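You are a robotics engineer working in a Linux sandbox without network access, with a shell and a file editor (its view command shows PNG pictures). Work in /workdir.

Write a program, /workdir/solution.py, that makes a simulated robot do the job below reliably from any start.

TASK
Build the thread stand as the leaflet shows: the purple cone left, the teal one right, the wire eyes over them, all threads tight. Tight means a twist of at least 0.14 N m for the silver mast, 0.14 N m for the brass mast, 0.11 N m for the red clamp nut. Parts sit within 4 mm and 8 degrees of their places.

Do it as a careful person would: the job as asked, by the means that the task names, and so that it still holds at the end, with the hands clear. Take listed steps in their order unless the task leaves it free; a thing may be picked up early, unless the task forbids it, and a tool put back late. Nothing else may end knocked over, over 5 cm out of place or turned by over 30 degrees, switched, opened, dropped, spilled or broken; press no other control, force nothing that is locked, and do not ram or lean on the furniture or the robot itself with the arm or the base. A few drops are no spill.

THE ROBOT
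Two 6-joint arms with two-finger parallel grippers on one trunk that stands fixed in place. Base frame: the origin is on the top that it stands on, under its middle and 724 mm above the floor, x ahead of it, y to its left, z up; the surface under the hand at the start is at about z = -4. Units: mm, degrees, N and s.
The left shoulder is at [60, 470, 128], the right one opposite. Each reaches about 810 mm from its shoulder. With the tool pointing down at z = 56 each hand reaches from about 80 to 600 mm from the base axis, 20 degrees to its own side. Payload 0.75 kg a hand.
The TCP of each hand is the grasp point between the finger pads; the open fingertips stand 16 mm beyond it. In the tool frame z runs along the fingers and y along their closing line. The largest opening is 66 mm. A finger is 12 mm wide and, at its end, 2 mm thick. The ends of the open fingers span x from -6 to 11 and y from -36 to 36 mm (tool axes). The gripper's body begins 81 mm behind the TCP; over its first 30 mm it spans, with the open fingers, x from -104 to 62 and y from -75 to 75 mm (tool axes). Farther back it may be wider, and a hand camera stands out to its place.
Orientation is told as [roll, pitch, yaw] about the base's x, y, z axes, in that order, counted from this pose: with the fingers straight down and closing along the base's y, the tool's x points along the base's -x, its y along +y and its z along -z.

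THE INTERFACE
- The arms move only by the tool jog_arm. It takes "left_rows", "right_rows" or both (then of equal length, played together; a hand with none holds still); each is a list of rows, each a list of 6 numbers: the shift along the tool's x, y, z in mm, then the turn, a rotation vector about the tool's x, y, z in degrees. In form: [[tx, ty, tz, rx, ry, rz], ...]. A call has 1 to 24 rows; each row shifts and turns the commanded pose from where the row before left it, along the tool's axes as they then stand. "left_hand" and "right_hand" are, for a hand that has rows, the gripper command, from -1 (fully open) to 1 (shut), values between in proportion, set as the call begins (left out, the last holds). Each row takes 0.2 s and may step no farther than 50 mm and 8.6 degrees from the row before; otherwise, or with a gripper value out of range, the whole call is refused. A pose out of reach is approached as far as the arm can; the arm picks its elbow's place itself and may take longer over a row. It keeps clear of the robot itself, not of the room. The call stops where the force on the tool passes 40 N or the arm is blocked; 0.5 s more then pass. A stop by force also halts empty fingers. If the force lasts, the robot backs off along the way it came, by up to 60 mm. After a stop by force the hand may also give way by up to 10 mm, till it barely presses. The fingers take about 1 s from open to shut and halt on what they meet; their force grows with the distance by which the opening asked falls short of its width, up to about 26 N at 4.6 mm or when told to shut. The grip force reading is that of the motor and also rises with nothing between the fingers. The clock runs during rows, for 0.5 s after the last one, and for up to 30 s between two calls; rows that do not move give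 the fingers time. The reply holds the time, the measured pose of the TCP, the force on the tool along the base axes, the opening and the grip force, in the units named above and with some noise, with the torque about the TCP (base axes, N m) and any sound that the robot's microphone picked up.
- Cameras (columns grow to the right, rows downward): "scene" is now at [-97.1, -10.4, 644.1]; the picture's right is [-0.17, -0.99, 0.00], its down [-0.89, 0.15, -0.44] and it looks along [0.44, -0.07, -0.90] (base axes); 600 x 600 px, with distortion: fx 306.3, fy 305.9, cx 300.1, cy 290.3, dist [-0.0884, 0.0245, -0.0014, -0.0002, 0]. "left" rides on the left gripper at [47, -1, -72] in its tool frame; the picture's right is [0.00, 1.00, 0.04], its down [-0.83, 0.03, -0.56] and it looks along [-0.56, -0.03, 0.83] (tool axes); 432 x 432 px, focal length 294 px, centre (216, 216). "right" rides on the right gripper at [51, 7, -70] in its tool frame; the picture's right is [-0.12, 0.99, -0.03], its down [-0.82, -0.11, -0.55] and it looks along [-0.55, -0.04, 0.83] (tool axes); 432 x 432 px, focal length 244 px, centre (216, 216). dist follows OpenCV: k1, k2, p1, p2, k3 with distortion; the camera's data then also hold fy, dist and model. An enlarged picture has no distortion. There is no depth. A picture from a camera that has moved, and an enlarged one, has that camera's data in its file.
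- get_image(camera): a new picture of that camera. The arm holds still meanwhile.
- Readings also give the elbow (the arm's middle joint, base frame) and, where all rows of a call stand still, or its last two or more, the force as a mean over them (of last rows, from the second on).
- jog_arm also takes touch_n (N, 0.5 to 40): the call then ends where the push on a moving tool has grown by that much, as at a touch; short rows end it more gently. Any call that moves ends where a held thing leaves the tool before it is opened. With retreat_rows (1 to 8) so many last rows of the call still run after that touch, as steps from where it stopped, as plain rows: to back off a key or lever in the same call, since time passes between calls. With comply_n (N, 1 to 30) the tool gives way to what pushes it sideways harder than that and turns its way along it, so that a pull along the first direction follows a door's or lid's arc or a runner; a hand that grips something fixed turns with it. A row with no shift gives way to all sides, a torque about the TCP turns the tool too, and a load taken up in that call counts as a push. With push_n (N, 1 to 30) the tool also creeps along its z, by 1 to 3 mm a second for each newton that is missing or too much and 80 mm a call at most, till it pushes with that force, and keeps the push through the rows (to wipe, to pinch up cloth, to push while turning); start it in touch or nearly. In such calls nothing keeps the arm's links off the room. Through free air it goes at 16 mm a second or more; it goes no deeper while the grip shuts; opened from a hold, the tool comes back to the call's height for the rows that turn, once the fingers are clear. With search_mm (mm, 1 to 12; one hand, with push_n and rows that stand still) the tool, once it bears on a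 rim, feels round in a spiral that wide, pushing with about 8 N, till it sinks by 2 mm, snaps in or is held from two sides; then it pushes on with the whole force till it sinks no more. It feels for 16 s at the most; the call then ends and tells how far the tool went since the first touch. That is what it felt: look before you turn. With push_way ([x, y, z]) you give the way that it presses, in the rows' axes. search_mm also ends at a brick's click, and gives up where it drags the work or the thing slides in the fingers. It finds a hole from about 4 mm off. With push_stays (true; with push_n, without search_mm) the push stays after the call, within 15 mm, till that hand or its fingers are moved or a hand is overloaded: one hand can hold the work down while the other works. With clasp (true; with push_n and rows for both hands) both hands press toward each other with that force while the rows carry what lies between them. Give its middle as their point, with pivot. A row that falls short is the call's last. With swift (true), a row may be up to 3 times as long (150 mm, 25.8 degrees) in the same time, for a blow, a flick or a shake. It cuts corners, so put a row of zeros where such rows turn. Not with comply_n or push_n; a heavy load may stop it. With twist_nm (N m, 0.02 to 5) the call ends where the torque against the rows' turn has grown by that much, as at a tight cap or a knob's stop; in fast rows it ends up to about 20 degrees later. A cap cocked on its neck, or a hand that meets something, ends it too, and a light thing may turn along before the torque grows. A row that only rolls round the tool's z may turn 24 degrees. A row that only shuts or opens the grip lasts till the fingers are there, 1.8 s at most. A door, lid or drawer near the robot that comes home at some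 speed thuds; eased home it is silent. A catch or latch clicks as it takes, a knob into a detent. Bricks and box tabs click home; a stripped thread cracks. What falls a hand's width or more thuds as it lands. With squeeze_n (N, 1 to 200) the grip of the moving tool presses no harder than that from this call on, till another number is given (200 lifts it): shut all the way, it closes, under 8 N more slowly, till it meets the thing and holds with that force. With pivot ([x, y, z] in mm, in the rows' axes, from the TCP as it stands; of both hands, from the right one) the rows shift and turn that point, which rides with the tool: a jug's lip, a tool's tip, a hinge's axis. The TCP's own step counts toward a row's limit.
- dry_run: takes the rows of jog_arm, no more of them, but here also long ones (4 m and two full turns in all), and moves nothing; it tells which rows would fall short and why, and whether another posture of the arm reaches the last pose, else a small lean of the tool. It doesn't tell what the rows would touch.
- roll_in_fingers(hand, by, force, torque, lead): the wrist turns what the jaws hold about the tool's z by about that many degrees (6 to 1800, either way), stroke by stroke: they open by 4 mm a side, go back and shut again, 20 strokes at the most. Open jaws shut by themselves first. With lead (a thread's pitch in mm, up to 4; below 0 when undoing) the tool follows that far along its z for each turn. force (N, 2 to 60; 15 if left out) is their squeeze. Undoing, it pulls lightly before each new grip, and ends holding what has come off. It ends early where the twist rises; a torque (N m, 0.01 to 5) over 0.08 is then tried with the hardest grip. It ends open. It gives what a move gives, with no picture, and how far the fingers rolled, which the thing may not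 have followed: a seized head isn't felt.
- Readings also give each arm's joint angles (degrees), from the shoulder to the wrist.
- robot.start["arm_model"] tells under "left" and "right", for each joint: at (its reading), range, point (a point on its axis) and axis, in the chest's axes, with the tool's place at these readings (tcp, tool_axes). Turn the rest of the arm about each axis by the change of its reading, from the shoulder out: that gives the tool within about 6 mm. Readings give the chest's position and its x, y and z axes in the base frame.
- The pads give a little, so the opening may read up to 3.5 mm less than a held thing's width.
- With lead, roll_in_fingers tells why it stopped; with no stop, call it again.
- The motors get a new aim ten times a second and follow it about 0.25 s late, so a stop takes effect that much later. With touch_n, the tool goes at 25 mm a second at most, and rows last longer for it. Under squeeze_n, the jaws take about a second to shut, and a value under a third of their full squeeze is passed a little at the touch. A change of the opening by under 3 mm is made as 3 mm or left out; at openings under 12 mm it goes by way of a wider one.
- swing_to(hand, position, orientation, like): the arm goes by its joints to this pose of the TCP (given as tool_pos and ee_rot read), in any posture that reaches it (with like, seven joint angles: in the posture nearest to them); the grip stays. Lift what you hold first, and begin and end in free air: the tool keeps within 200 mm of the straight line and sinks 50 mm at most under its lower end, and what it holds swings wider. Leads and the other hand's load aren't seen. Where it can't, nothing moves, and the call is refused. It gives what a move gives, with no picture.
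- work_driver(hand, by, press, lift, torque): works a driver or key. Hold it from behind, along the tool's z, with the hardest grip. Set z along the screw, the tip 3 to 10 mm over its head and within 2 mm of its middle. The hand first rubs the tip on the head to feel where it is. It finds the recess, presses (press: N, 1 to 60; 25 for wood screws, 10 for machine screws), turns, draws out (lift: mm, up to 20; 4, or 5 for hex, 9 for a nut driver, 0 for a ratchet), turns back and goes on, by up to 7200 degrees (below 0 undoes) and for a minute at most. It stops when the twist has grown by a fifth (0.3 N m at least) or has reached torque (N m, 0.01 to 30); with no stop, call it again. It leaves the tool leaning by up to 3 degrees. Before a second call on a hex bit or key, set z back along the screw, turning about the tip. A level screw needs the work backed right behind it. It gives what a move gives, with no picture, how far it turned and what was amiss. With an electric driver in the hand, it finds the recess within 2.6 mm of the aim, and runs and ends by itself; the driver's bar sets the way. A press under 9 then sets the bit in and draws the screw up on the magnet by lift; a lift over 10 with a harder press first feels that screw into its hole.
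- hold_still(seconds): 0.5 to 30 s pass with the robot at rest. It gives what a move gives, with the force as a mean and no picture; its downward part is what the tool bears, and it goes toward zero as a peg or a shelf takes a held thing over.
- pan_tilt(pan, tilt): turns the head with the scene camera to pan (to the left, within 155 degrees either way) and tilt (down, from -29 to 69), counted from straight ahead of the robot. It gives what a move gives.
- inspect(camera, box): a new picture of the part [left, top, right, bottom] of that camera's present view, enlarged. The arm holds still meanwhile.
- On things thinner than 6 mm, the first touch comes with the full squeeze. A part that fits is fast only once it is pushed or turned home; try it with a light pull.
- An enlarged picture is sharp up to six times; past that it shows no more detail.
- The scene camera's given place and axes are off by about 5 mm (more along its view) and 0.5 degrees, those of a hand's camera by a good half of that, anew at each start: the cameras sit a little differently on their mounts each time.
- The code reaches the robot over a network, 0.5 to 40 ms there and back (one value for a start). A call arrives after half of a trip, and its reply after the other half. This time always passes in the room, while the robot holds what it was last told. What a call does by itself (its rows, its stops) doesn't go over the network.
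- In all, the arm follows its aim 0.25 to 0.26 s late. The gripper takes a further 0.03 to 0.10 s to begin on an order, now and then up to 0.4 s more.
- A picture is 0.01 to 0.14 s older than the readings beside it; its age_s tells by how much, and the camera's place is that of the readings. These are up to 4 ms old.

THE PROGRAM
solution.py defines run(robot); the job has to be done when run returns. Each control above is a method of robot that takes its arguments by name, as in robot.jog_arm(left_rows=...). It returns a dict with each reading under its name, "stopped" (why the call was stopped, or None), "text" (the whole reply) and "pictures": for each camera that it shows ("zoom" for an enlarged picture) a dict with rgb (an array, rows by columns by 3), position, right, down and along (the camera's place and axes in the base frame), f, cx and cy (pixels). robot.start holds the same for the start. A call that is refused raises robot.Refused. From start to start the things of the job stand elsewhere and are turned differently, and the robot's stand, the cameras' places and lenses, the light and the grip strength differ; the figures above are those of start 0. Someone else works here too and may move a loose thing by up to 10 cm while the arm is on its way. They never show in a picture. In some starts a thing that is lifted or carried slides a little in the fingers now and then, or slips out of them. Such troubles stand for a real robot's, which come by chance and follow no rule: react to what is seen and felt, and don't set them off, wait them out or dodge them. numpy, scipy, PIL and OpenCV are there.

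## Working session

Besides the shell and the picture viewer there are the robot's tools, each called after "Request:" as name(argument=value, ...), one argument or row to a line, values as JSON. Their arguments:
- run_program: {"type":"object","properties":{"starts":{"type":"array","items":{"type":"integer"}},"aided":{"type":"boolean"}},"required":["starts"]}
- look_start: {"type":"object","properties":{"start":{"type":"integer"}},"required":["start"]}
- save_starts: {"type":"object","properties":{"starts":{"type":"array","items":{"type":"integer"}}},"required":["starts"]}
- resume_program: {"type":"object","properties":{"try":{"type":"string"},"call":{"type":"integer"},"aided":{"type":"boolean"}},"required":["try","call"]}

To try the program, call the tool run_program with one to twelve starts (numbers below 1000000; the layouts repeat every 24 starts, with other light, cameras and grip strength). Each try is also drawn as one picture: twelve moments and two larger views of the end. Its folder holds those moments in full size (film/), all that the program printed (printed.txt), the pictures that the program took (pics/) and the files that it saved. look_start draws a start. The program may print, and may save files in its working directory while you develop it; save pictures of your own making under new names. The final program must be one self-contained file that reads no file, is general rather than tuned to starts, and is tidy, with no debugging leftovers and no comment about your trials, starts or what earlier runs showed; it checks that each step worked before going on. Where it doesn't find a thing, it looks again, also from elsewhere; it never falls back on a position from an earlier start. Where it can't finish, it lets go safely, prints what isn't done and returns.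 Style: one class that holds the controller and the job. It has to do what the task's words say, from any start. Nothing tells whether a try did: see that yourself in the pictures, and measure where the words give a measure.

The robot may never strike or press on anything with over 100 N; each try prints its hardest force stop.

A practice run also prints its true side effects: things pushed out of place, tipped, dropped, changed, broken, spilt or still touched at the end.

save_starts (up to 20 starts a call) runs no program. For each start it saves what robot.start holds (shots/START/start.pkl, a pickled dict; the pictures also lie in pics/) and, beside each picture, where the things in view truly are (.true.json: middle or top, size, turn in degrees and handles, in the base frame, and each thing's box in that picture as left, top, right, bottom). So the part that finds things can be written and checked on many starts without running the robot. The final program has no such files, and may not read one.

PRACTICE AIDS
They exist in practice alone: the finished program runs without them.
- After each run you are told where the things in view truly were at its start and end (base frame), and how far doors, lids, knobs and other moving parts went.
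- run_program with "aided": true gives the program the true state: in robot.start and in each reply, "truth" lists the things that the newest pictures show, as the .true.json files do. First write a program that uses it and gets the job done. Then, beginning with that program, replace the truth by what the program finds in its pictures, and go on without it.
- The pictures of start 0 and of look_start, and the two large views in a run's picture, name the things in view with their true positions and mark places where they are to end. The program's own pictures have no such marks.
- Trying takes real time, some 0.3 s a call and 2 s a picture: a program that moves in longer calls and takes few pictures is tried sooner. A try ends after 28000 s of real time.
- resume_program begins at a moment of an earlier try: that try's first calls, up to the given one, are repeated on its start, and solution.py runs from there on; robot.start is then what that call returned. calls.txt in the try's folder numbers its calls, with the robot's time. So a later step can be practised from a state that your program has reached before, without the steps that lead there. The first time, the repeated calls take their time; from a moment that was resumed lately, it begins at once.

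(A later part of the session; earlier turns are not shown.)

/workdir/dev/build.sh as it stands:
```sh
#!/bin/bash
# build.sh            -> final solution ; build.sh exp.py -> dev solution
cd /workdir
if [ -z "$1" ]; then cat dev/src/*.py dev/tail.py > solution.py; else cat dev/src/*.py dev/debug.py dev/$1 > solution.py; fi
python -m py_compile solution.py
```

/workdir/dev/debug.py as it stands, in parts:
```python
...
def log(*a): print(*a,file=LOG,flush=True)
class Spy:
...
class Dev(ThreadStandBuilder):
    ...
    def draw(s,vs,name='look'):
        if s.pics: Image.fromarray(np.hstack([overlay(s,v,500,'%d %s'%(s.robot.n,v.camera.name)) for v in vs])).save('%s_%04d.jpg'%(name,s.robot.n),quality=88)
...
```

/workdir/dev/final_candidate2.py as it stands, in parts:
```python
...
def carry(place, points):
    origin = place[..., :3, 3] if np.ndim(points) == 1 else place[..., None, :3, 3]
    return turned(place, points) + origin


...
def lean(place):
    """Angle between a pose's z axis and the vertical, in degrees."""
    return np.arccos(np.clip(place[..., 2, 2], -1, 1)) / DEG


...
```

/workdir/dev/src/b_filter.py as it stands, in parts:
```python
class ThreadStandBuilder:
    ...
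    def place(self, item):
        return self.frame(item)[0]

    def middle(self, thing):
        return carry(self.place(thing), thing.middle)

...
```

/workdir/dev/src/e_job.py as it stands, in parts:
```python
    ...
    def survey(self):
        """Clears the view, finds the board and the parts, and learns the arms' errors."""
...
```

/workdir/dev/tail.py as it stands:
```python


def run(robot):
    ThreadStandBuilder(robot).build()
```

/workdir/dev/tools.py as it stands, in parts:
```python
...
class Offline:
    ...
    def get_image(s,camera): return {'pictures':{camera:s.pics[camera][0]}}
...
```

```bash
cd /workdir; cp -r dev/src dev/src_v3; cat dev/tools.py; cat > dev/sv2.py <<'EOF'
class D2(Dev):
    def examine(s,v,t,g):
        super().examine(v,t,g)
        if t.kind in('silver','brass'):
            close=all(v is not u for u in s._v)
            log('     ex',t.kind,'CLOSE' if close else '',carry(g,t.middle).round(),'->',s.middle(t).round(1),'lean %.0f'%lean(s.place(t)),'%d%%/%d'%(100*t.match,t.shown))
            if close: s.draw([v],'ex_'+t.kind)
def run(robot):
    B=D2(Spy(robot)); B.vantages=lambda arm: iter(()); B.survey()
    B.robot.get_image(camera='scene')
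    for u in B.robot.truth: log(u['name'],carry(B.base.value,np.array(u['centre'])*B.scale.value).round(),u['tilt'])
    for t in B.parts: log(t.name,t.known,B.middle(t).round())
EOF
dev/build.sh sv2.py
```

```text
# exec'd after the solution source: offline robot + overlays
import pickle,glob,sys,time
from PIL import Image
np.set_printoptions(precision=1,suppress=True,linewidth=200)
class Offline:
    class Refused(Exception): pass
    def __init__(s,f):
        st,r,s.truth,s.pics=pickle.load(open(f,'rb'))
        s.start=dict(r,pictures={c:s.pics[c][0] for c in s.pics}); s.n=0
        s.truth=s.truth+[t for t in st['truth'] if not any(t['name']==u['name'] and np.linalg.norm(np.subtract(t.get('centre',0),u.get('centre',0)))<120 for u in s.truth)]
    def get_image(s,camera): return {'pictures':{camera:s.pics[camera][0]}}
    def inspect(s,camera,box):
        s.n+=1
        p=s.pics[camera][0]; n=len(p['rgb']); k=n/(box[2]-box[0]); m=(np.array(box[:2])+box[2:])/2
        ray=(m-[p['cx'],p['cy']])/p['f']; r0=ray.copy()
        for _ in range(8): ray=r0/(1+np.dot(p.get('dist',(0,0))[:2],(ray@ray)**np.array([1,2])))
        f=p['f']*k; c=n/2-f*ray; best=None
        srcs=sorted([z for z in s.pics[camera] if 'dist' not in z],key=lambda z:z['f'])
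        def warp(z):
            a=f/z['f']; im=z['rgb'] if a>.8 else cv2.GaussianBlur(z['rgb'],(0,0),.4/a)
            M=np.array([[a,0,c[0]-.5-a*(z['cx']-.5)],[0,a,c[1]-.5-a*(z['cy']-.5)]])
            return cv2.warpAffine(im,M,(n,n),flags=cv2.INTER_CUBIC,borderMode=cv2.BORDER_REPLICATE).astype(np.float32),cv2.warpAffine(np.minimum(cv2.distanceTransform(np.pad(np.ones((n-2,n-2),np.uint8),1),cv2.DIST_C,3)/25,1),M,(n,n))[...,None]
        out=warp(srcs[0])[0]
        for z in srcs[1:]:
            if z['f']>1.8*f: continue
            im,w=warp(z)
            if w.sum()>100: out+=w*(im*(out*w).sum((0,1))/(im*w).sum((0,1))-out)
        q={kk:v for kk,v in p.items() if kk not in('dist','fy')}; q.update(rgb=out.clip(0,255).astype(np.uint8),f=f,cx=c[0],cy=c[1])
        return {'pictures':{'zoom':q}}
def overlay(B,v,size=None,label=''):
    k=2; im=cv2.resize(v.rgb,None,fx=k,fy=k,interpolation=cv2.INTER_CUBIC)
    O=B.outlines([v],[t for t in B.things if t.known]); B.project(O)
    for o in O:
        _,off,st,_,fine,_=measure(o,1); hit=(np.minimum(2*st,1)*(abs(off.T)<1.8*fine).T).max(1)
        for u,h in zip((pixels(v,o.local)+.5)*k-.5,hit): cv2.circle(im,tuple(int(x) for x in np.rint(u*8)),13,(0,255,0) if h>.5 else (255,0,255),-1,cv2.LINE_AA,3)
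    if size: im=cv2.resize(im,(size,size),interpolation=cv2.INTER_AREA)
    cv2.putText(im,label,(4,16),0,.5,(255,255,0),1,cv2.LINE_AA)
    return im
def sheet(ims,cols,out='/workdir/pics/m.png'):
    ims=list(ims)
    while len(ims)%cols: ims.append(ims[0]*0)
    Image.fromarray(np.vstack([np.hstack(ims[i:i+cols]) for i in range(0,len(ims),cols)])).save(out)
def true_world(truth):
    "truth centres in the board frame, model units"
    b=[t for t in truth if 'stand foot' in t['name']][0]; k=b['size'][0]/200
    T=shift(b['centre'][0],b['centre'][1],b['foot_top_z'][0])@spin('z',(b['yaw']%180-90)*DEG)@shift(-45.2*k)
    return [(t['name'],carry(inv(T),t['centre'])/k,t.get('tilt'),t.get('yaw',0)-(b['yaw']%180-90)) for t in truth if 'centre' in t],k,T
KEY={'silver mast':'silver','brass mast':'brass','spindle':'spindle','saucer':'saucer','purple cone':'purple s','teal cone':'teal s','guide bar':'guide','clamp nut':'nut','foot':'foot','leaflet':'leaflet'}
```

Request:
run_program(
  starts=[128],
  aided=true,
)

```text
start 128: the program crashed; ended at 41 s after 38 calls; force stops 0; side effects: none; picture: runs/046_start128/film.png
truly, at the start (base frame, mm): thread guide bar middle [157.0, 7.0, 9.0], turned 96.0 degrees; wooden spindle middle [112.0, 168.0, 63.0], turned -78.0 degrees; cone saucer middle [188.0, 355.0, 5.0], turned 92.0 degrees; purple serger cone middle [171.0, 235.0, 54.0], turned 137.0 degrees; wooden spindle middle [187.0, -170.0, 63.0], turned -117.0 degrees; cone saucer middle [240.0, -312.0, 8.0], turned -168.0 degrees; teal serger cone middle [371.0, -242.0, 54.0], turned 79.0 degrees; silver mast middle [295.0, 164.0, 62.0], turned -49.0 degrees; brass mast middle [365.0, -120.0, 63.0], turned 122.0 degrees; red clamp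 nut middle [285.0, -208.0, 12.0], turned 70.0 degrees; thread stand foot middle [278.0, 27.0, 21.0], turned -78.0 degrees; thread stand parts board middle [234.0, 18.0, 7.0], turned -78.0 degrees; leaflet middle [563.0, -284.0, 124.0], turned -79.0 degrees; iron middle [718.0, 144.0, 228.0], turned -78.0 degrees
truly, at the end (base frame, mm): thread guide bar middle [157.0, 7.0, 9.0], turned 96.0 degrees; wooden spindle middle [112.0, 168.0, 63.0], turned -78.0 degrees; cone saucer middle [188.0, 355.0, 5.0], turned 92.0 degrees; purple serger cone middle [171.0, 235.0, 54.0], turned 137.0 degrees; wooden spindle middle [187.0, -170.0, 63.0], turned -117.0 degrees; cone saucer middle [240.0, -312.0, 8.0], turned -168.0 degrees; teal serger cone middle [371.0, -242.0, 54.0], turned 79.0 degrees; silver mast middle [295.0, 164.0, 62.0], turned -49.0 degrees; brass mast middle [365.0, -120.0, 63.0], turned 122.0 degrees; red clamp nut middle [285.0, -208.0, 12.0], turned 70.0 degrees; orange t-shirt middle [399.0, -628.0, 18.0], its own corners (two of the hem, then the upper outer ends) [[418.0, -632.0, -7.0], [372.0, -582.0, -7.0], [343.0, -552.0, -3.0], [479.0, -685.0, -7.0]], the middle of its top edge [373.0, -516.0, -7.0], 24% lying open; leaflet middle [563.0, -284.0, 124.0], turned -79.0 degrees; thread stand foot middle [278.0, 27.0, 21.0], turned -78.0 degrees
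Traceback (most recent call last):
  File "solution.py", line 1901, in run
    for u in B.robot.truth: log(u['name'],carry(B.base.value,np.array(u['centre'])*B.scale.value).round(),u['tilt'])
                                                                                                          ~^^^^^^^^
KeyError: 'tilt'
```

```bash
cd /workdir; cat runs/046_start128/log.txt | cut -c1-170 | head -150; ls runs/046_start128
```

```text
   #20 find guide bar scene True 90% [-77.   6.   6.] lean 0 
     ex brass  [  98. -162.   59.] -> [  98.5 -162.1   59. ] lean 0 84%/133
     ex brass  [  85. -158.   59.] -> [  86.9 -156.1   58.5] lean 1 48%/136
     ex brass  [  75. -150.   59.] -> [  76.2 -150.8   58.9] lean 0 26%/136
     ex brass  [240. 305.  48.] -> [239.7 304.8  47.5] lean 2 34%/65
     ex brass  [208. 275.  48.] -> [210.4 275.2  47.8] lean 0 11%/118
     ex brass  [238. 288.  48.] -> [238.4 288.   47.6] lean 1 13%/106
     ex brass  [220. 280.  48.] -> [220.2 280.2  47.7] lean 1 14%/118
     ex brass  [  98. -175.   59.] -> [  95.1 -177.2   58.7] lean 0 20%/98
     ex brass  [  -8. -558.   48.] -> [ -10.8 -558.5   47.6] lean 1 15%/88
     ex brass CLOSE [  99. -162.   59.] -> [  98.8 -162.2   59. ] lean 0 85%/198
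   #21 find brass mast scene True 85% [  99. -162.   59.] lean 0 
   #23 find spindle scene True 91% [-86. 172.  59.] lean 0 
   #24 find spindle scene True 88% [ -86. -172.   59.] lean 1 
   #25 find purple cone scene True 97% [-15. 224.  51.] lean 0 
   #26 find teal cone scene True 96% [  78. -281.   51.] lean 0 
   #29 find saucer scene True 83% [ -64. -321.    5.] lean 22 
   #32 find saucer scene True 83% [ 28. 337.   1.] lean 13 
   #33 find clamp nut scene True 78% [   2. -230.    9.] lean 1 
     ex silver CLOSE [ 85. 152.  58.] -> [ 84.7 151.5  57.6] lean 0 5%/213
     ex silver CLOSE [  85. -152.   58.] -> [  86.3 -155.7   57.8] lean 0 49%/206
!  #35 find silver mast scene True 49% [  86. -156.   58.] lean 0 
  #36 look boa 74%/379 foo 62%/124 con 84%/76 bar 54%/83 | arms 7.4 1.7
  #37 look boa 71%/303 foo 50%/145 sau 56%/100 con 67%/75 | arms 1.1 6.9
thread guide bar [-76.   7.   7.] 0
wooden spindle [-85. 173.  60.] 0
cone saucer [ 30. 337.   3.] 14
purple serger cone [-13. 225.  52.] 0
wooden spindle [ -86. -170.   60.] 0
cone saucer [ -65. -319.    6.] 22
teal serger cone [  76. -280.   52.] 0
silver mast [ 91. 129.  60.] 0
brass mast [  97. -161.   61.] 0
red clamp nut [   1. -229.   10.] 0
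calls.txt
ex_brass_0021.jpg
ex_silver_0034.jpg
ex_silver_0035.jpg
film
film.png
find_0020.jpg
find_0021.jpg
find_0023.jpg
find_0024.jpg
find_0025.jpg
find_0026.jpg
find_0029.jpg
find_0032.jpg
find_0033.jpg
find_0035.jpg
log.txt
look_0036.jpg
look_0037.jpg
pics
printed.txt
solution.py
```

```bash
cd /workdir; python3 -c "
from PIL import Image
import numpy as np
d='runs/046_start128/'
Image.fromarray(np.hstack([np.array(Image.open(d+f)) for f in ('ex_brass_0021.jpg','ex_silver_0034.jpg','ex_silver_0035.jpg')])).save('/tmp/a.png')"
```

```text
(no output)
```

View /tmp/a.png

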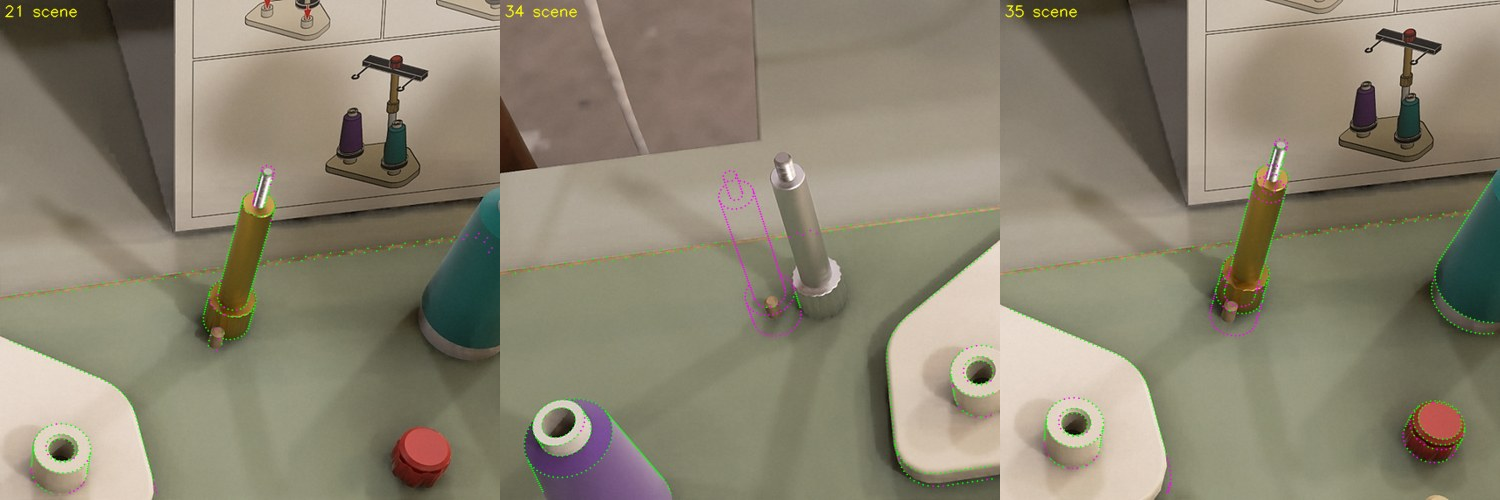

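```bash
cd /workdir; ls shots | tr '\n' ' '; echo; grep -H -E "find (silver|brass)" runs/03*/log.txt runs/04[0-3]*/log.txt | sed 's/runs.//; s/.log.txt//' | cut -c1-120 | awk '{print}' | head -120
```

```text
0 1 10 11 12 13 14 15 16 17 18 19 2 20 21 22 23 3 4 5 6 69 7 8 9 
031_start49:   #21 find brass mast scene True 89% [  72. -160.   59.] lean 0 
031_start49:   #31 find silver mast scene True 80% [ 86. 153.  58.] lean 0 
031_start53:   #21 find brass mast scene True 87% [ 102. -147.   59.] lean 0 
031_start53:   #30 find silver mast scene True 78% [ 87. 173.  58.] lean 0 
031_start55:   #21 find brass mast scene True 84% [  86. -153.   59.] lean 0 
031_start55:   #30 find silver mast scene True 77% [103. 148.  58.] lean 1 
031_start59:   #21 find brass mast scene True 89% [  64. -134.   59.] lean 0 
031_start59:   #34 find silver mast scene True 67% [ 80. 175.  58.] lean 1 
031_start59:   #82 find silver mast scene True 66% [ 80. 175.  58.] lean 1 was [ 80. 174.  59.]
031_start60:   #21 find brass mast scene True 82% [ 103. -161.   59.] lean 0 
031_start60:   #29 find silver mast scene True 80% [ 92. 129.  58.] lean 0 
031_start61:   #21 find brass mast scene True 85% [  77. -126.   59.] lean 0 
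031_start61:   #32 find silver mast scene True 84% [ 93. 134.  58.] lean 1 
031_start62:   #21 find brass mast scene True 81% [  86. -153.   59.] lean 0 
031_start62:   #30 find silver mast scene True 85% [109. 134.  58.] lean 0 
031_start64:   #21 find brass mast scene True 89% [  77. -172.   59.] lean 0 
031_start64:   #32 find silver mast scene True 81% [ 96. 136.  58.] lean 1 
032_start60:   #21 find brass mast scene True 83% [ 103. -161.   59.] lean 0 
032_start60:   #29 find silver mast scene True 81% [ 92. 129.  58.] lean 1 
032_start65:   #21 find brass mast scene True 90% [  74. -175.   59.] lean 0 
032_start65:   #36 find silver mast scene True 74% [ 86. 153.  58.] lean 0 
032_start65:   #86 find silver mast scene True 75% [ 86. 153.  58.] lean 0 was [ 86. 152.  58.]
032_start66:   #21 find brass mast scene True 87% [ 95. 137.  59.] lean 0 
032_start66:   #30 find silver mast scene True 80% [  85. -173.   58.] lean 0 
032_start68:   #21 find brass mast scene True 87% [  92. -132.   59.] lean 0 
032_start68:   #33 find silver mast scene True 81% [ 84. 138.  58.] lean 1 
032_start69:   #21 find brass mast scene True 91% [ 87. 153.  59.] lean 0 
032_start70:   #21 find brass mast scene True 85% [  81. -128.   59.] lean 0 
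032_start70:   #33 find silver mast scene True 74% [ 86. 153.  58.] lean 0 
032_start71:   #21 find brass mast scene True 86% [ 104. -148.   59.] lean 0 
032_start71:   #33 find silver mast scene True 76% [ 90. 167.  58.] lean 0 
032_start84:   #21 find brass mast scene True 88% [ 103. -161.   59.] lean 0 
032_start84:   #32 find silver mast scene True 80% [ 92. 129.  58.] lean 0 
035_start500:   #21 find brass mast scene True 86% [  92. -132.   59.] lean 0 
035_start500:   #33 find silver mast scene True 84% [ 84. 138.  58.] lean 1 
035_start501:   #21 find brass mast scene True 90% [ 86. 153.  59.] lean 0 
035_start501:   #32 find silver mast scene True 74% [  86. -153.   58.] lean 0 
035_start501:   #47 find silver mast scene True 74% [  86. -153.   58.] lean 0 was [  86. -152.   59.]
035_start502:   #21 find brass mast scene True 88% [  81. -128.   59.] lean 0 
035_start502:   #33 find silver mast scene True 80% [ 86. 153.  58.] lean 0 
035_start503:   #21 find brass mast scene True 86% [ 103. -149.   59.] lean 0 
035_start503:   #35 find silver mast scene True 73% [ 89. 167.  58.] lean 1 
035_start504:   #21 find brass mast scene True 85% [ 98. 168.  59.] lean 0 
035_start504:   #34 find silver mast scene True 75% [  71. -177.   58.] lean 1 
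035_start505:   #21 find brass mast scene True 89% [  72. -160.   59.] lean 0 
035_start505:   #35 find silver mast scene True 74% [ 86. 153.  58.] lean 0 
035_start506:   #21 find brass mast scene True 82% [  82. -133.   59.] lean 0 
035_start506:   #33 find silver mast scene True 83% [100. 136.  58.] lean 0 
035_start507:   #21 find brass mast scene True 82% [ 74. 172.  59.] lean 0 
035_start507:   #34 find silver mast scene True 80% [  69. -170.   58.] lean 1 
035_start508:   #21 find brass mast scene True 86% [  87. -153.   59.] lean 0 
035_start508:   #34 find silver mast scene True 81% [ 86. 171.  58.] lean 0 
035_start509:   #21 find brass mast scene True 84% [ 104. -146.   59.] lean 1 
035_start509:   #34 find silver mast scene True 79% [ 90. 173.  58.] lean 0 
035_start510:   #21 find brass mast scene True 88% [ 94. 130.  59.] lean 0 
035_start510:   #36 find silver mast scene True 82% [  92. -125.   58.] lean 0 
035_start69:   #21 find brass mast scene True 90% [ 86. 153.  59.] lean 0 
035_start69:   #34 find silver mast scene True 67% [  86. -153.   58.] lean 0 
035_start69:   #49 find silver mast scene True 67% [  86. -153.   58.] lean 1 was [  85. -152.   59.]
039_start102:   #21 find brass mast scene True 88% [ 93. 130.  59.] lean 0 
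039_start102:   #37 find silver mast scene True 74% [  93. -125.   58.] lean 1 
039_start102:   #87 find silver mast scene True 75% [  93. -125.   58.] lean 1 was [  92. -125.   58.]
039_start105:   #21 find brass mast scene True 80% [  84. -171.   59.] lean 0 
039_start105:   #37 find silver mast scene True 71% [ 86. 153.  58.] lean 1 
039_start112:   #21 find brass mast scene True 88% [  77. -172.   59.] lean 0 
039_start112:   #33 find silver mast scene True 85% [ 96. 136.  58.] lean 0 
039_start93:   #21 find brass mast scene True 89% [ 86. 153.  59.] lean 0 
039_start93:   #34 find silver mast scene True 72% [  86. -153.   58.] lean 0 
039_start93:   #83 find silver mast scene True 74% [  86. -153.   58.] lean 0 was [  86. -153.   59.]
043_start116:   #21 find brass mast scene True 88% [  92. -132.   59.] lean 0 
043_start116:   #33 find silver mast scene True 80% [ 84. 138.  58.] lean 1 
043_start117:   #21 find brass mast scene True 89% [ 86. 153.  59.] lean 0 
043_start117:   #34 find silver mast scene True 71% [  87. -153.   58.] lean 0 
043_start117:   #83 find silver mast scene True 72% [  87. -153.   58.] lean 0 was [  86. -153.   58.]
043_start118:   #21 find brass mast scene True 87% [  81. -129.   59.] lean 0 
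043_start118:   #32 find silver mast scene True 76% [ 86. 153.  58.] lean 1 
043_start118:   #83 find silver mast scene True 78% [ 86. 153.  58.] lean 1 was [ 86. 153.  58.]
043_start119:   #21 find brass mast scene True 89% [ 104. -148.   59.] lean 0 
043_start119:   #33 find silver mast scene True 76% [ 89. 167.  58.] lean 0 
043_start120:   #21 find brass mast scene True 87% [ 98. 169.  59.] lean 0 
043_start120:   #34 find silver mast scene True 81% [  71. -177.   58.] lean 0 
043_start121:   #21 find brass mast scene True 92% [  71. -161.   59.] lean 1 
043_start121:   #33 find silver mast scene True 80% [ 85. 151.  58.] lean 1 
```

```bash
cd /workdir; for d in runs/03[4-9]* runs/04[0-3]*; do [ -f $d/log.txt ] && echo "$(basename $d): $(grep -E 'skew|\+ tighten clamp|\+ arc clamp|run_down' $d/log.txt | awk '/skew/{s=1} s' | sed -E 's/^.*skew (-?[0-9.]+).*/\1/; s/^.*\+ tighten clamp nut (True|False) n ([0-9]+).*/T(\1,\2)/; s/^\+ arc clamp nut (left|right) tilt ([0-9]+).*/\1\2/; s/^\+ run_down (.*)/R\1/' | tr '\n' ' ')"; done | cut -c1-260
```

```text
034_start84: -1.3 right20 -1.3 -1.2 -1.4 T(True,42) -2.2 
035_start500: 
035_start501: 
035_start502: 
035_start503: 
035_start504: 
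035_start505: 
035_start506: 
035_start507: 
035_start508: 
035_start509: 
035_start510: 
035_start69: 
036_start68: 
039_start102: -0.1 R5.16 left30 -0.4 left30 -0.5 -0.4 T(True,39) -0.8 -0.9 
039_start105: -0.3 R6.27 right20 -0.3 right20 -0.1 -0.1 T(True,29) -0.9 -0.9 
039_start112: 0.3 R7.36 right10 0.3 right10 0.3 0.2 T(True,27) -0.0 -0.1 
039_start93: -0.1 R6.40 right0 -0.5 right0 -0.5 -0.9 T(True,25) -1.0 -1.0 
040_start105: -0.2 right20 -0.1 -0.1 T(True,28) -0.9 right20 -0.9 right20 -0.7 T(True,9) -1.1 right20 55.6 38.1 21.5 6.7 2.3 right20 2.4 T(True,3) -3.6 right20 52.9 35.8 19.2 3.3 2.6 2.2 right20 2.4 T(True,3) -4.9 right20 53.5 35.7 18.7 3.7 1.7 right20 1.8 T(T
041_start102: 
042_start93: 12.3 right0 12.4 12.1 T(True,25) 12.0 TRUE tight askew bar -80.0 nut -147.0 [302.0, -49.0, 238.0] brass 119.0 foot -92.0 0 11.9 right0 70.5 53.8 37.7 23.0 10.2 6.1 4.1 3.5 right0 3.6 T(True,2) 3.5 3.5 
043_start116: 0.6 R6.13 right20 0.8 right20 0.9 T(True,15) 0.2 0.2 
043_start117: 0.2 R6.17 right0 -0.0 right0 -0.0 -0.2 T(True,29) -1.3 -1.2 
043_start118: 0.1 R7.16 right20 0.3 right20 0.3 0.2 0.2 T(True,42) -0.2 -0.4 
043_start119: -0.2 R6.10 right10 -0.2 right20 -0.2 T(True,14) -0.7 -0.8 
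043_start120: 0.5 R6.02 right10 0.5 right10 0.6 T(True,23) 0.3 0.3 
043_start121: -0.7 R7.22 right30 -0.5 right20 -0.5 -0.5 T(True,36) -0.7 -0.7 
```

```bash
cd /workdir; wc -l runs/045_start136/calls.txt runs/044_start122/calls.txt; tail -130 runs/045_start136/calls.txt | cut -c1-150; cat runs/045_start136/printed.txt
```

```text
 1400 runs/045_start136/calls.txt
 1202 runs/044_start122/calls.txt
 2602 total
1271 1364.7 s jog_arm
1272 1366.2 s jog_arm
1273 1366.2 s inspect
1274 1366.3 s inspect
1275 1366.3 s inspect
1276 1367.1 s inspect
1277 1367.1 s inspect
1278 1367.1 s inspect
1279 1367.4 s inspect
1280 1367.4 s inspect
1281 1367.4 s inspect
1282 1367.9 s dry_run
1283 1367.9 s dry_run
1284 1372.8 s jog_arm
1285 1374.3 s jog_arm
1286 1379.1 s jog_arm
1287 1380.6 s jog_arm
1288 1380.6 s get_image
1289 1380.7 s inspect
1290 1380.7 s inspect
1291 1382.0 s jog_arm
1292 1383.3 s jog_arm
1293 1384.3 s jog_arm
1294 1385.2 s jog_arm
1295 1387.5 s jog_arm
1296 1388.6 s jog_arm
1297 1389.5 s jog_arm
1298 1390.5 s jog_arm
1299 1391.4 s jog_arm
1300 1392.7 s jog_arm
1301 1394.0 s jog_arm
1302 1394.0 s inspect
1303 1394.0 s inspect
1304 1394.0 s inspect
1305 1394.7 s inspect
1306 1394.7 s inspect
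1307 1394.7 s inspect
1308 1395.0 s inspect
1309 1395.0 s inspect
1310 1395.1 s inspect
1311 1400.3 s jog_arm
1312 1401.8 s jog_arm
1313 1406.8 s jog_arm
1314 1408.3 s jog_arm
1315 1408.3 s get_image
1316 1408.3 s inspect
1317 1408.3 s inspect
1318 1409.5 s jog_arm
1319 1410.6 s jog_arm
1320 1411.5 s jog_arm
1321 1412.8 s jog_arm
1322 1413.7 s jog_arm
1323 1414.6 s jog_arm
1324 1415.5 s jog_arm
1325 1416.5 s jog_arm
1326 1417.4 s jog_arm
1327 1418.3 s jog_arm
1328 1419.4 s jog_arm
1329 1422.9 s jog_arm
1330 1422.9 s inspect
1331 1423.0 s inspect
1332 1423.0 s inspect
1333 1425.3 s jog_arm
1334 1426.2 s jog_arm
1335 1427.2 s jog_arm
1336 1428.1 s jog_arm
1337 1429.0 s jog_arm
1338 1429.9 s jog_arm
1339 1430.8 s jog_arm
1340 1431.7 s jog_arm
1341 1432.6 s jog_arm
1342 1433.6 s jog_arm
1343 1434.5 s jog_arm
1344 1435.4 s jog_arm
1345 1436.3 s jog_arm
1346 1437.2 s jog_arm
1347 1438.1 s jog_arm
1348 1439.1 s jog_arm
1349 1440.0 s jog_arm
1350 1440.9 s jog_arm
1351 1441.8 s jog_arm
1352 1442.7 s jog_arm
1353 1443.6 s jog_arm
1354 1444.5 s jog_arm
1355 1445.5 s jog_arm
1356 1446.4 s jog_arm
1357 1447.3 s jog_arm
1358 1448.6 s jog_arm
1359 1451.9 s jog_arm
1360 1455.5 s jog_arm
1361 1455.5 s inspect
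1362 1455.5 s inspect
1363 1455.5 s inspect
1364 1458.0 s jog_arm
1365 1459.5 s jog_arm
1366 1460.9 s jog_arm
1367 1461.8 s jog_arm
1368 1462.8 s jog_arm
1369 1463.7 s jog_arm
1370 1464.6 s jog_arm
1371 1465.9 s jog_arm
1372 1468.2 s jog_arm
1373 1469.3 s jog_arm
1374 1470.9 s jog_arm
1375 1470.9 s inspect
1376 1470.9 s inspect
1377 1470.9 s inspect
1378 1471.6 s inspect
1379 1471.7 s inspect
1380 1471.7 s inspect
1381 1471.9 s inspect
1382 1471.9 s inspect
1383 1472.0 s inspect
1384 1477.2 s jog_arm
1385 1478.8 s jog_arm
1386 1478.8 s inspect
1387 1478.8 s inspect
1388 1478.8 s inspect
1389 1479.4 s inspect
1390 1479.5 s inspect
1391 1479.5 s inspect
1392 1479.8 s inspect
1393 1479.8 s inspect
1394 1479.8 s inspect
1395 1480.4 s inspect
1396 1480.5 s inspect
1397 1480.5 s inspect
1398 1480.8 s inspect
1399 1480.9 s inspect
1400 1480.9 s inspect
```

```bash
cd /workdir; cat > dev/row.py <<'EOF'
import sys
from PIL import Image, ImageDraw
run,S,cols=sys.argv[1],int(sys.argv[2]),int(sys.argv[3]); ns=sys.argv[4:]
W=Image.new('RGB',(cols*S,((len(ns)-1)//cols+1)*S))
for i,n in enumerate(ns):
    im=Image.open('/workdir/runs/%s/pics/%03d_zoom.png'%(run,int(n))).convert('RGB').resize((S,S),Image.LANCZOS)
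    ImageDraw.Draw(im).text((4,4),n,fill='red'); W.paste(im,(i%cols*S,i//cols*S))
W.save('/tmp/strip.png')
EOF
python3 dev/row.py 045_start136 400 3 1330 1331 1332 1361 1362 1363 1398 1399 1400
```

```text
Traceback (most recent call last):
  File "/workdir/dev/row.py", line 6, in <module>
    im=Image.open('/workdir/runs/%s/pics/%03d_zoom.png'%(run,int(n))).convert('RGB').resize((S,S),Image.LANCZOS)
       ~~~~~~~~~~^^^^^^^^^^^^^^^^^^^^^^^^^^^^^^^^^^^^^^^^^^^^^^^^^^^^
FileNotFoundError: [Errno 2] No such file or directory: '/workdir/runs/045_start136/pics/1330_zoom.png'
```

View /tmp/strip.png

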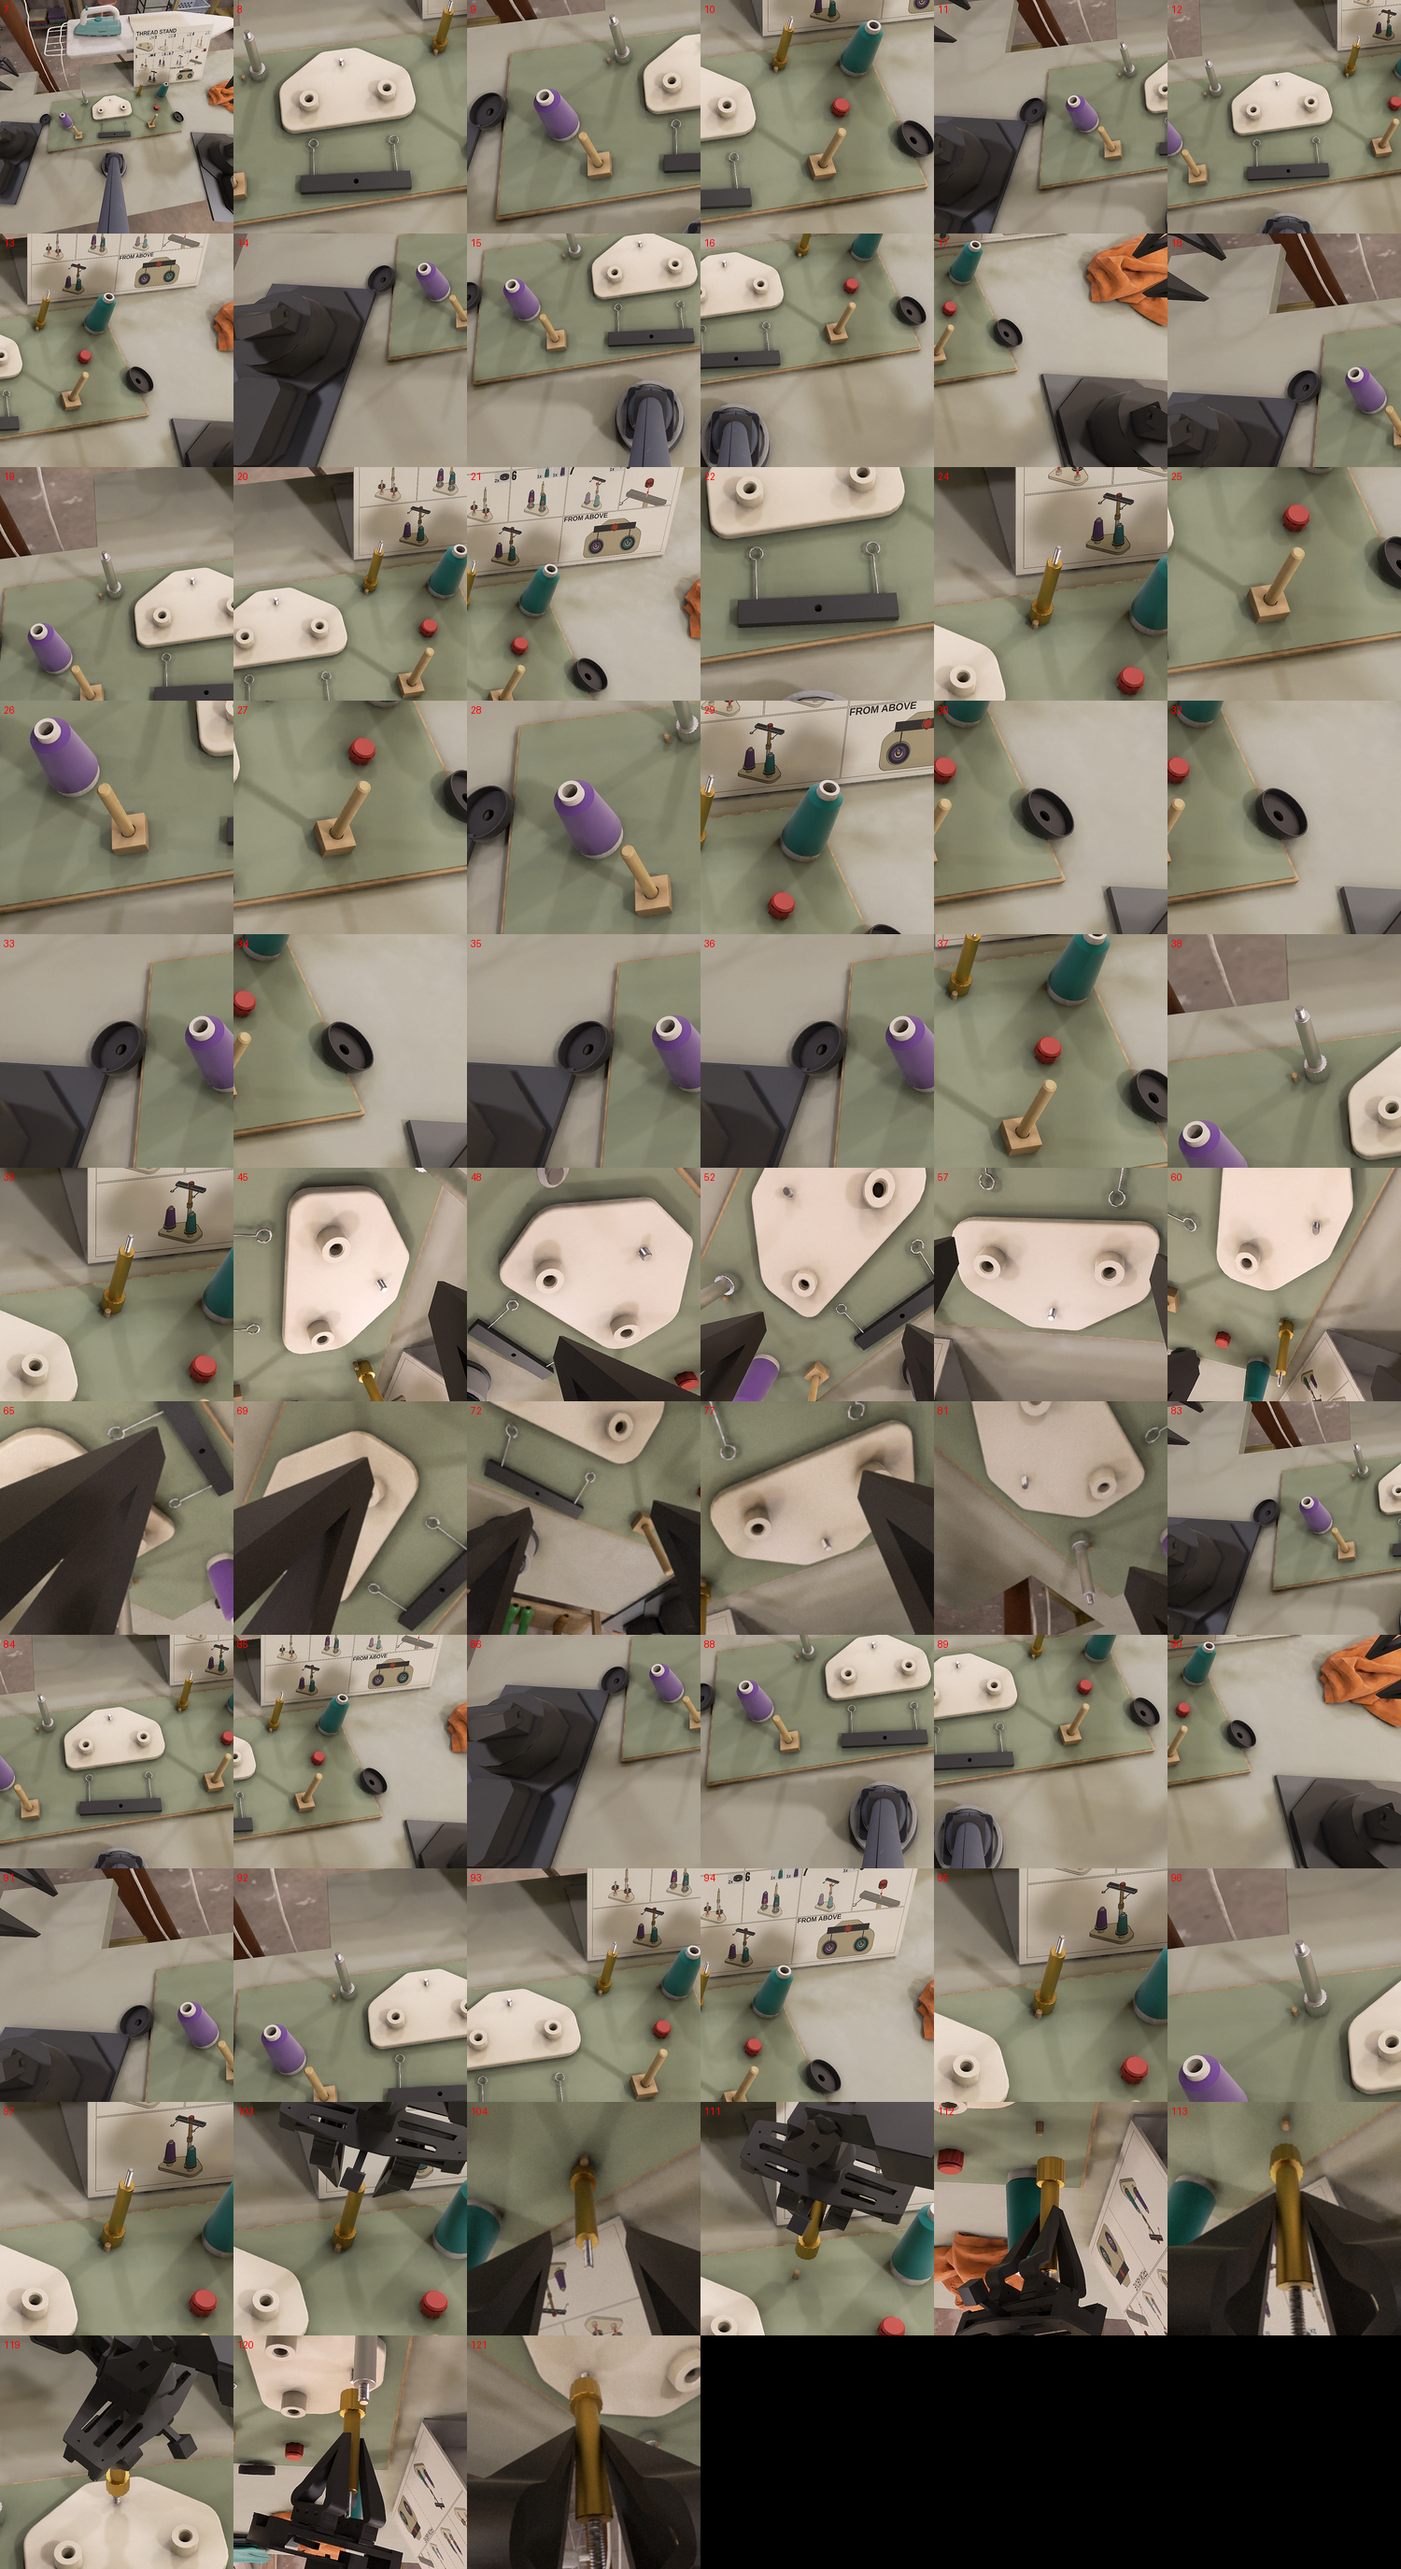

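```bash
cd /workdir; ls runs/045_start136/pics/*.png | sed 's/.*\///' | sort -n | tail -50 | tr '\n' ' '
```

```text
1337_zoom.png 1338_zoom.png 1339_zoom.png 1340_zoom.png 1341_zoom.png 1348_left.png 1349_zoom.png 1350_zoom.png 1362_zoom.png 1363_zoom.png 1364_zoom.png 1365_zoom.png 1366_zoom.png 1367_zoom.png 1368_zoom.png 1369_zoom.png 1370_zoom.png 1375_right.png 1376_zoom.png 1377_zoom.png 1390_zoom.png 1391_zoom.png 1392_zoom.png 1422_zoom.png 1423_zoom.png 1424_zoom.png 1436_zoom.png 1437_zoom.png 1438_zoom.png 1439_zoom.png 1440_zoom.png 1441_zoom.png 1442_zoom.png 1443_zoom.png 1444_zoom.png 1447_zoom.png 1448_zoom.png 1449_zoom.png 1450_zoom.png 1451_zoom.png 1452_zoom.png 1453_zoom.png 1454_zoom.png 1455_zoom.png 1456_zoom.png 1457_zoom.png 1458_zoom.png 1459_zoom.png 1460_zoom.png 1461_zoom.png 
```

```bash
cd /workdir; rm /tmp/strip.png; python3 dev/row.py 045_start136 360 4 1339 1368 1390 1422  1459 1392 1424 1423 && echo ok
```

```text
ok
```

View /tmp/strip.png

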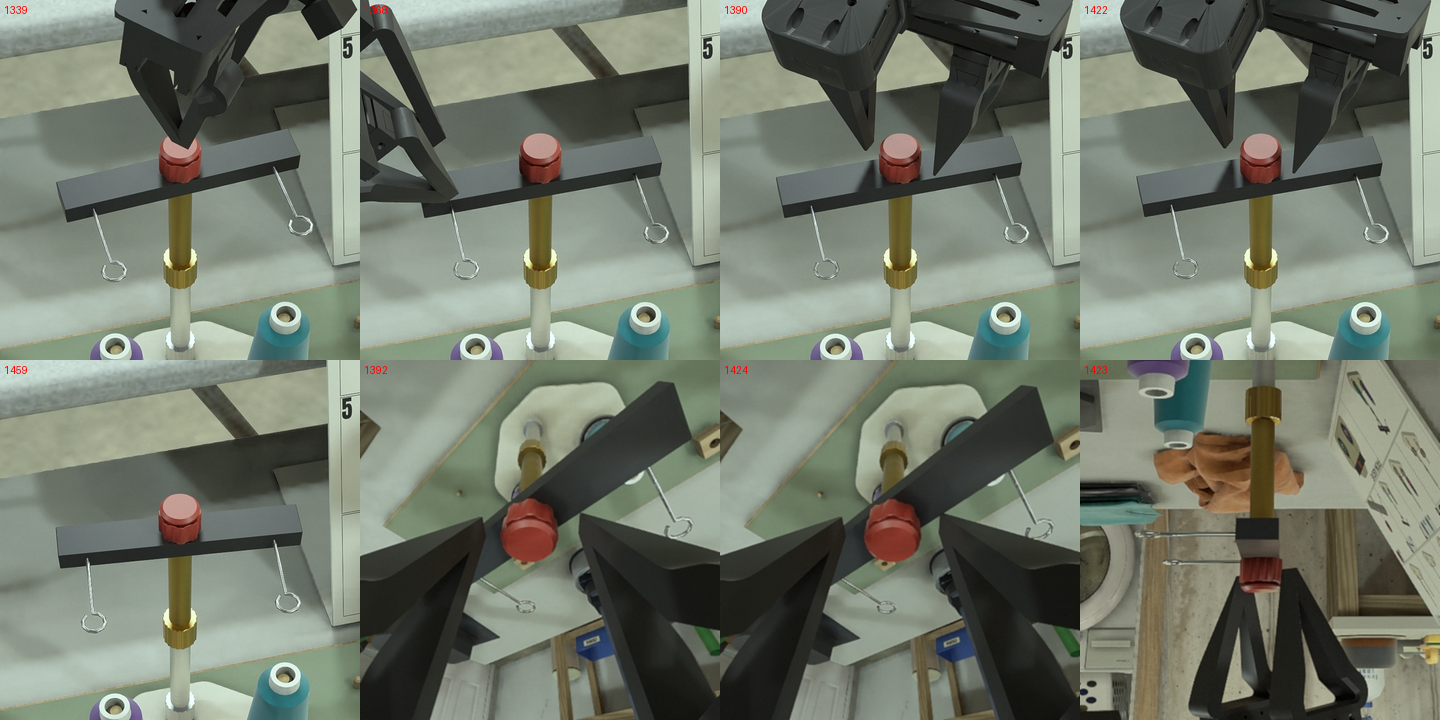

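```bash
cd /workdir; tail -110 runs/044_start122/calls.txt | awk '{printf "%s:%s:%s ", $1,$2,substr($4,1,3)}'; echo; echo; grep -E "TRUE|skew|tighten" runs/042_start93/log.txt | cut -c1-420; cat dev/x14.py; cat > dev/x15.py <<'EOF'
def run(robot):
    r=robot.get_image(camera='scene'); T={k:t for k in ('guide','red clamp','foot','brass','silver') for t in r['truth'] if k in t['name']}
    print({k:(t['yaw'],t.get('tilt'),t['centre']) for k,t in T.items()})
    print({k:robot.start.get(k) for k in ('right_tool_pos','right_ee_rot','right_wrist_force','right_ft_torque','right_grip_width')})
EOF
dev/build.sh x15.py
```

```text
1093:1217.9:jog 1094:1221.7:jog 1095:1225.2:jog 1096:1226.1:jog 1097:1227.1:jog 1098:1228.0:jog 1099:1228.9:jog 1100:1231.2:jog 1101:1234.8:jog 1102:1238.1:jog 1103:1239.6:jog 1104:1243.4:jog 1105:1246.9:jog 1106:1247.8:jog 1107:1249.0:jog 1108:1249.9:jog 1109:1252.4:jog 1110:1256.0:jog 1111:1259.3:jog 1112:1260.6:jog 1113:1264.4:jog 1114:1268.0:jog 1115:1270.3:jog 1116:1274.2:jog 1117:1275.5:jog 1118:1277.1:jog 1119:1278.2:jog 1120:1279.7:jog 1121:1279.7:ins 1122:1279.8:ins 1123:1279.8:ins 1124:1280.5:ins 1125:1280.6:ins 1126:1280.6:ins 1127:1280.8:ins 1128:1280.9:ins 1129:1280.9:ins 1130:1282.4:jog 1131:1283.5:jog 1132:1283.6:get 1133:1283.6:ins 1134:1283.6:ins 1135:1284.8:jog 1136:1286.3:jog 1137:1287.3:jog 1138:1288.2:jog 1139:1289.1:jog 1140:1290.0:jog 1141:1291.0:jog 1142:1292.1:jog 1143:1295.6:jog 1144:1295.7:ins 1145:1295.7:ins 1146:1295.7:ins 1147:1297.1:jog 1148:1298.0:jog 1149:1299.0:jog 1150:1299.9:jog 1151:1302.0:jog 1152:1302.9:jog 1153:1303.8:jog 1154:1304.8:jog 1155:1305.7:jog 1156:1306.6:jog 1157:1307.5:jog 1158:1308.5:jog 1159:1309.9:jog 1160:1310.8:jog 1161:1311.8:jog 1162:1312.7:jog 1163:1313.6:jog 1164:1314.6:jog 1165:1315.5:jog 1166:1316.4:jog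 1167:1317.9:jog 1168:1318.8:jog 1169:1319.8:jog 1170:1321.0:jog 1171:1321.9:jog 1172:1322.8:jog 1173:1324.3:jog 1174:1327.3:jog 1175:1328.4:jog 1176:1329.9:jog 1177:1329.9:ins 1178:1330.0:ins 1179:1330.0:ins 1180:1330.8:ins 1181:1330.8:ins 1182:1330.9:ins 1183:1331.1:ins 1184:1331.2:ins 1185:1331.2:ins 1186:1336.1:jog 1187:1337.6:jog 1188:1337.7:ins 1189:1337.7:ins 1190:1337.7:ins 1191:1338.5:ins 1192:1338.5:ins 1193:1338.5:ins 1194:1338.9:ins 1195:1339.0:ins 1196:1339.0:ins 1197:1339.8:ins 1198:1339.8:ins 1199:1339.8:ins 1200:1340.2:ins 1201:1340.3:ins 1202:1340.3:ins 

!  #1017 skew 12.3 85%
!  #1039 skew 12.4 84%
!  #1070 skew 12.1 86%
+ tighten clamp nut True n 25 w [23.9 23.1 23.1 23.1 23.4] T [ 3  4 23 25 33] median 8
!  #1086 skew 12.0 85%
TRUE tight askew bar -80.0 nut -147.0 [302.0, -49.0, 238.0] brass 119.0 foot -92.0 0
!  #1090 skew 11.9 86%
!  #1130 skew 70.5 86%
!  #1157 skew 53.8 85%
!  #1185 skew 37.7 85%
!  #1223 skew 23.0 88%
!  #1274 skew 10.2 87%
!  #1322 skew 6.1 82%
!  #1373 skew 4.1 83%
!  #1415 skew 3.5 84%
!  #1435 skew 3.6 83%
+ tighten clamp nut True n 2 w [23.1 23.9] T [29 30] median 29
!  #1451 skew 3.5 82%
TRUE after bar -89.0 nut -151.0 [302.0, -48.0, 238.0] brass 119.0 foot -92.0 0
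TRUE True 4.0
!  #1469 skew 3.5 80%
def run(robot):
    B=resume(robot,'039_start93/ck_984'); nut=B.parts[-1]; B.pics=False; B.ck=lambda n:None
    B.turn_bar(13); B.allowed_skew=40
    B.slackened=True; B.attempt(B.screw,nut); Y(B,'TRUE tight askew')
    B.allowed_skew,B.slackened=2.5,False
    B.attempt(B.screw,nut); Y(B,'TRUE after'); log('TRUE',nut.tight,B.allowed_skew)
    B.attempt(B.finish)
```

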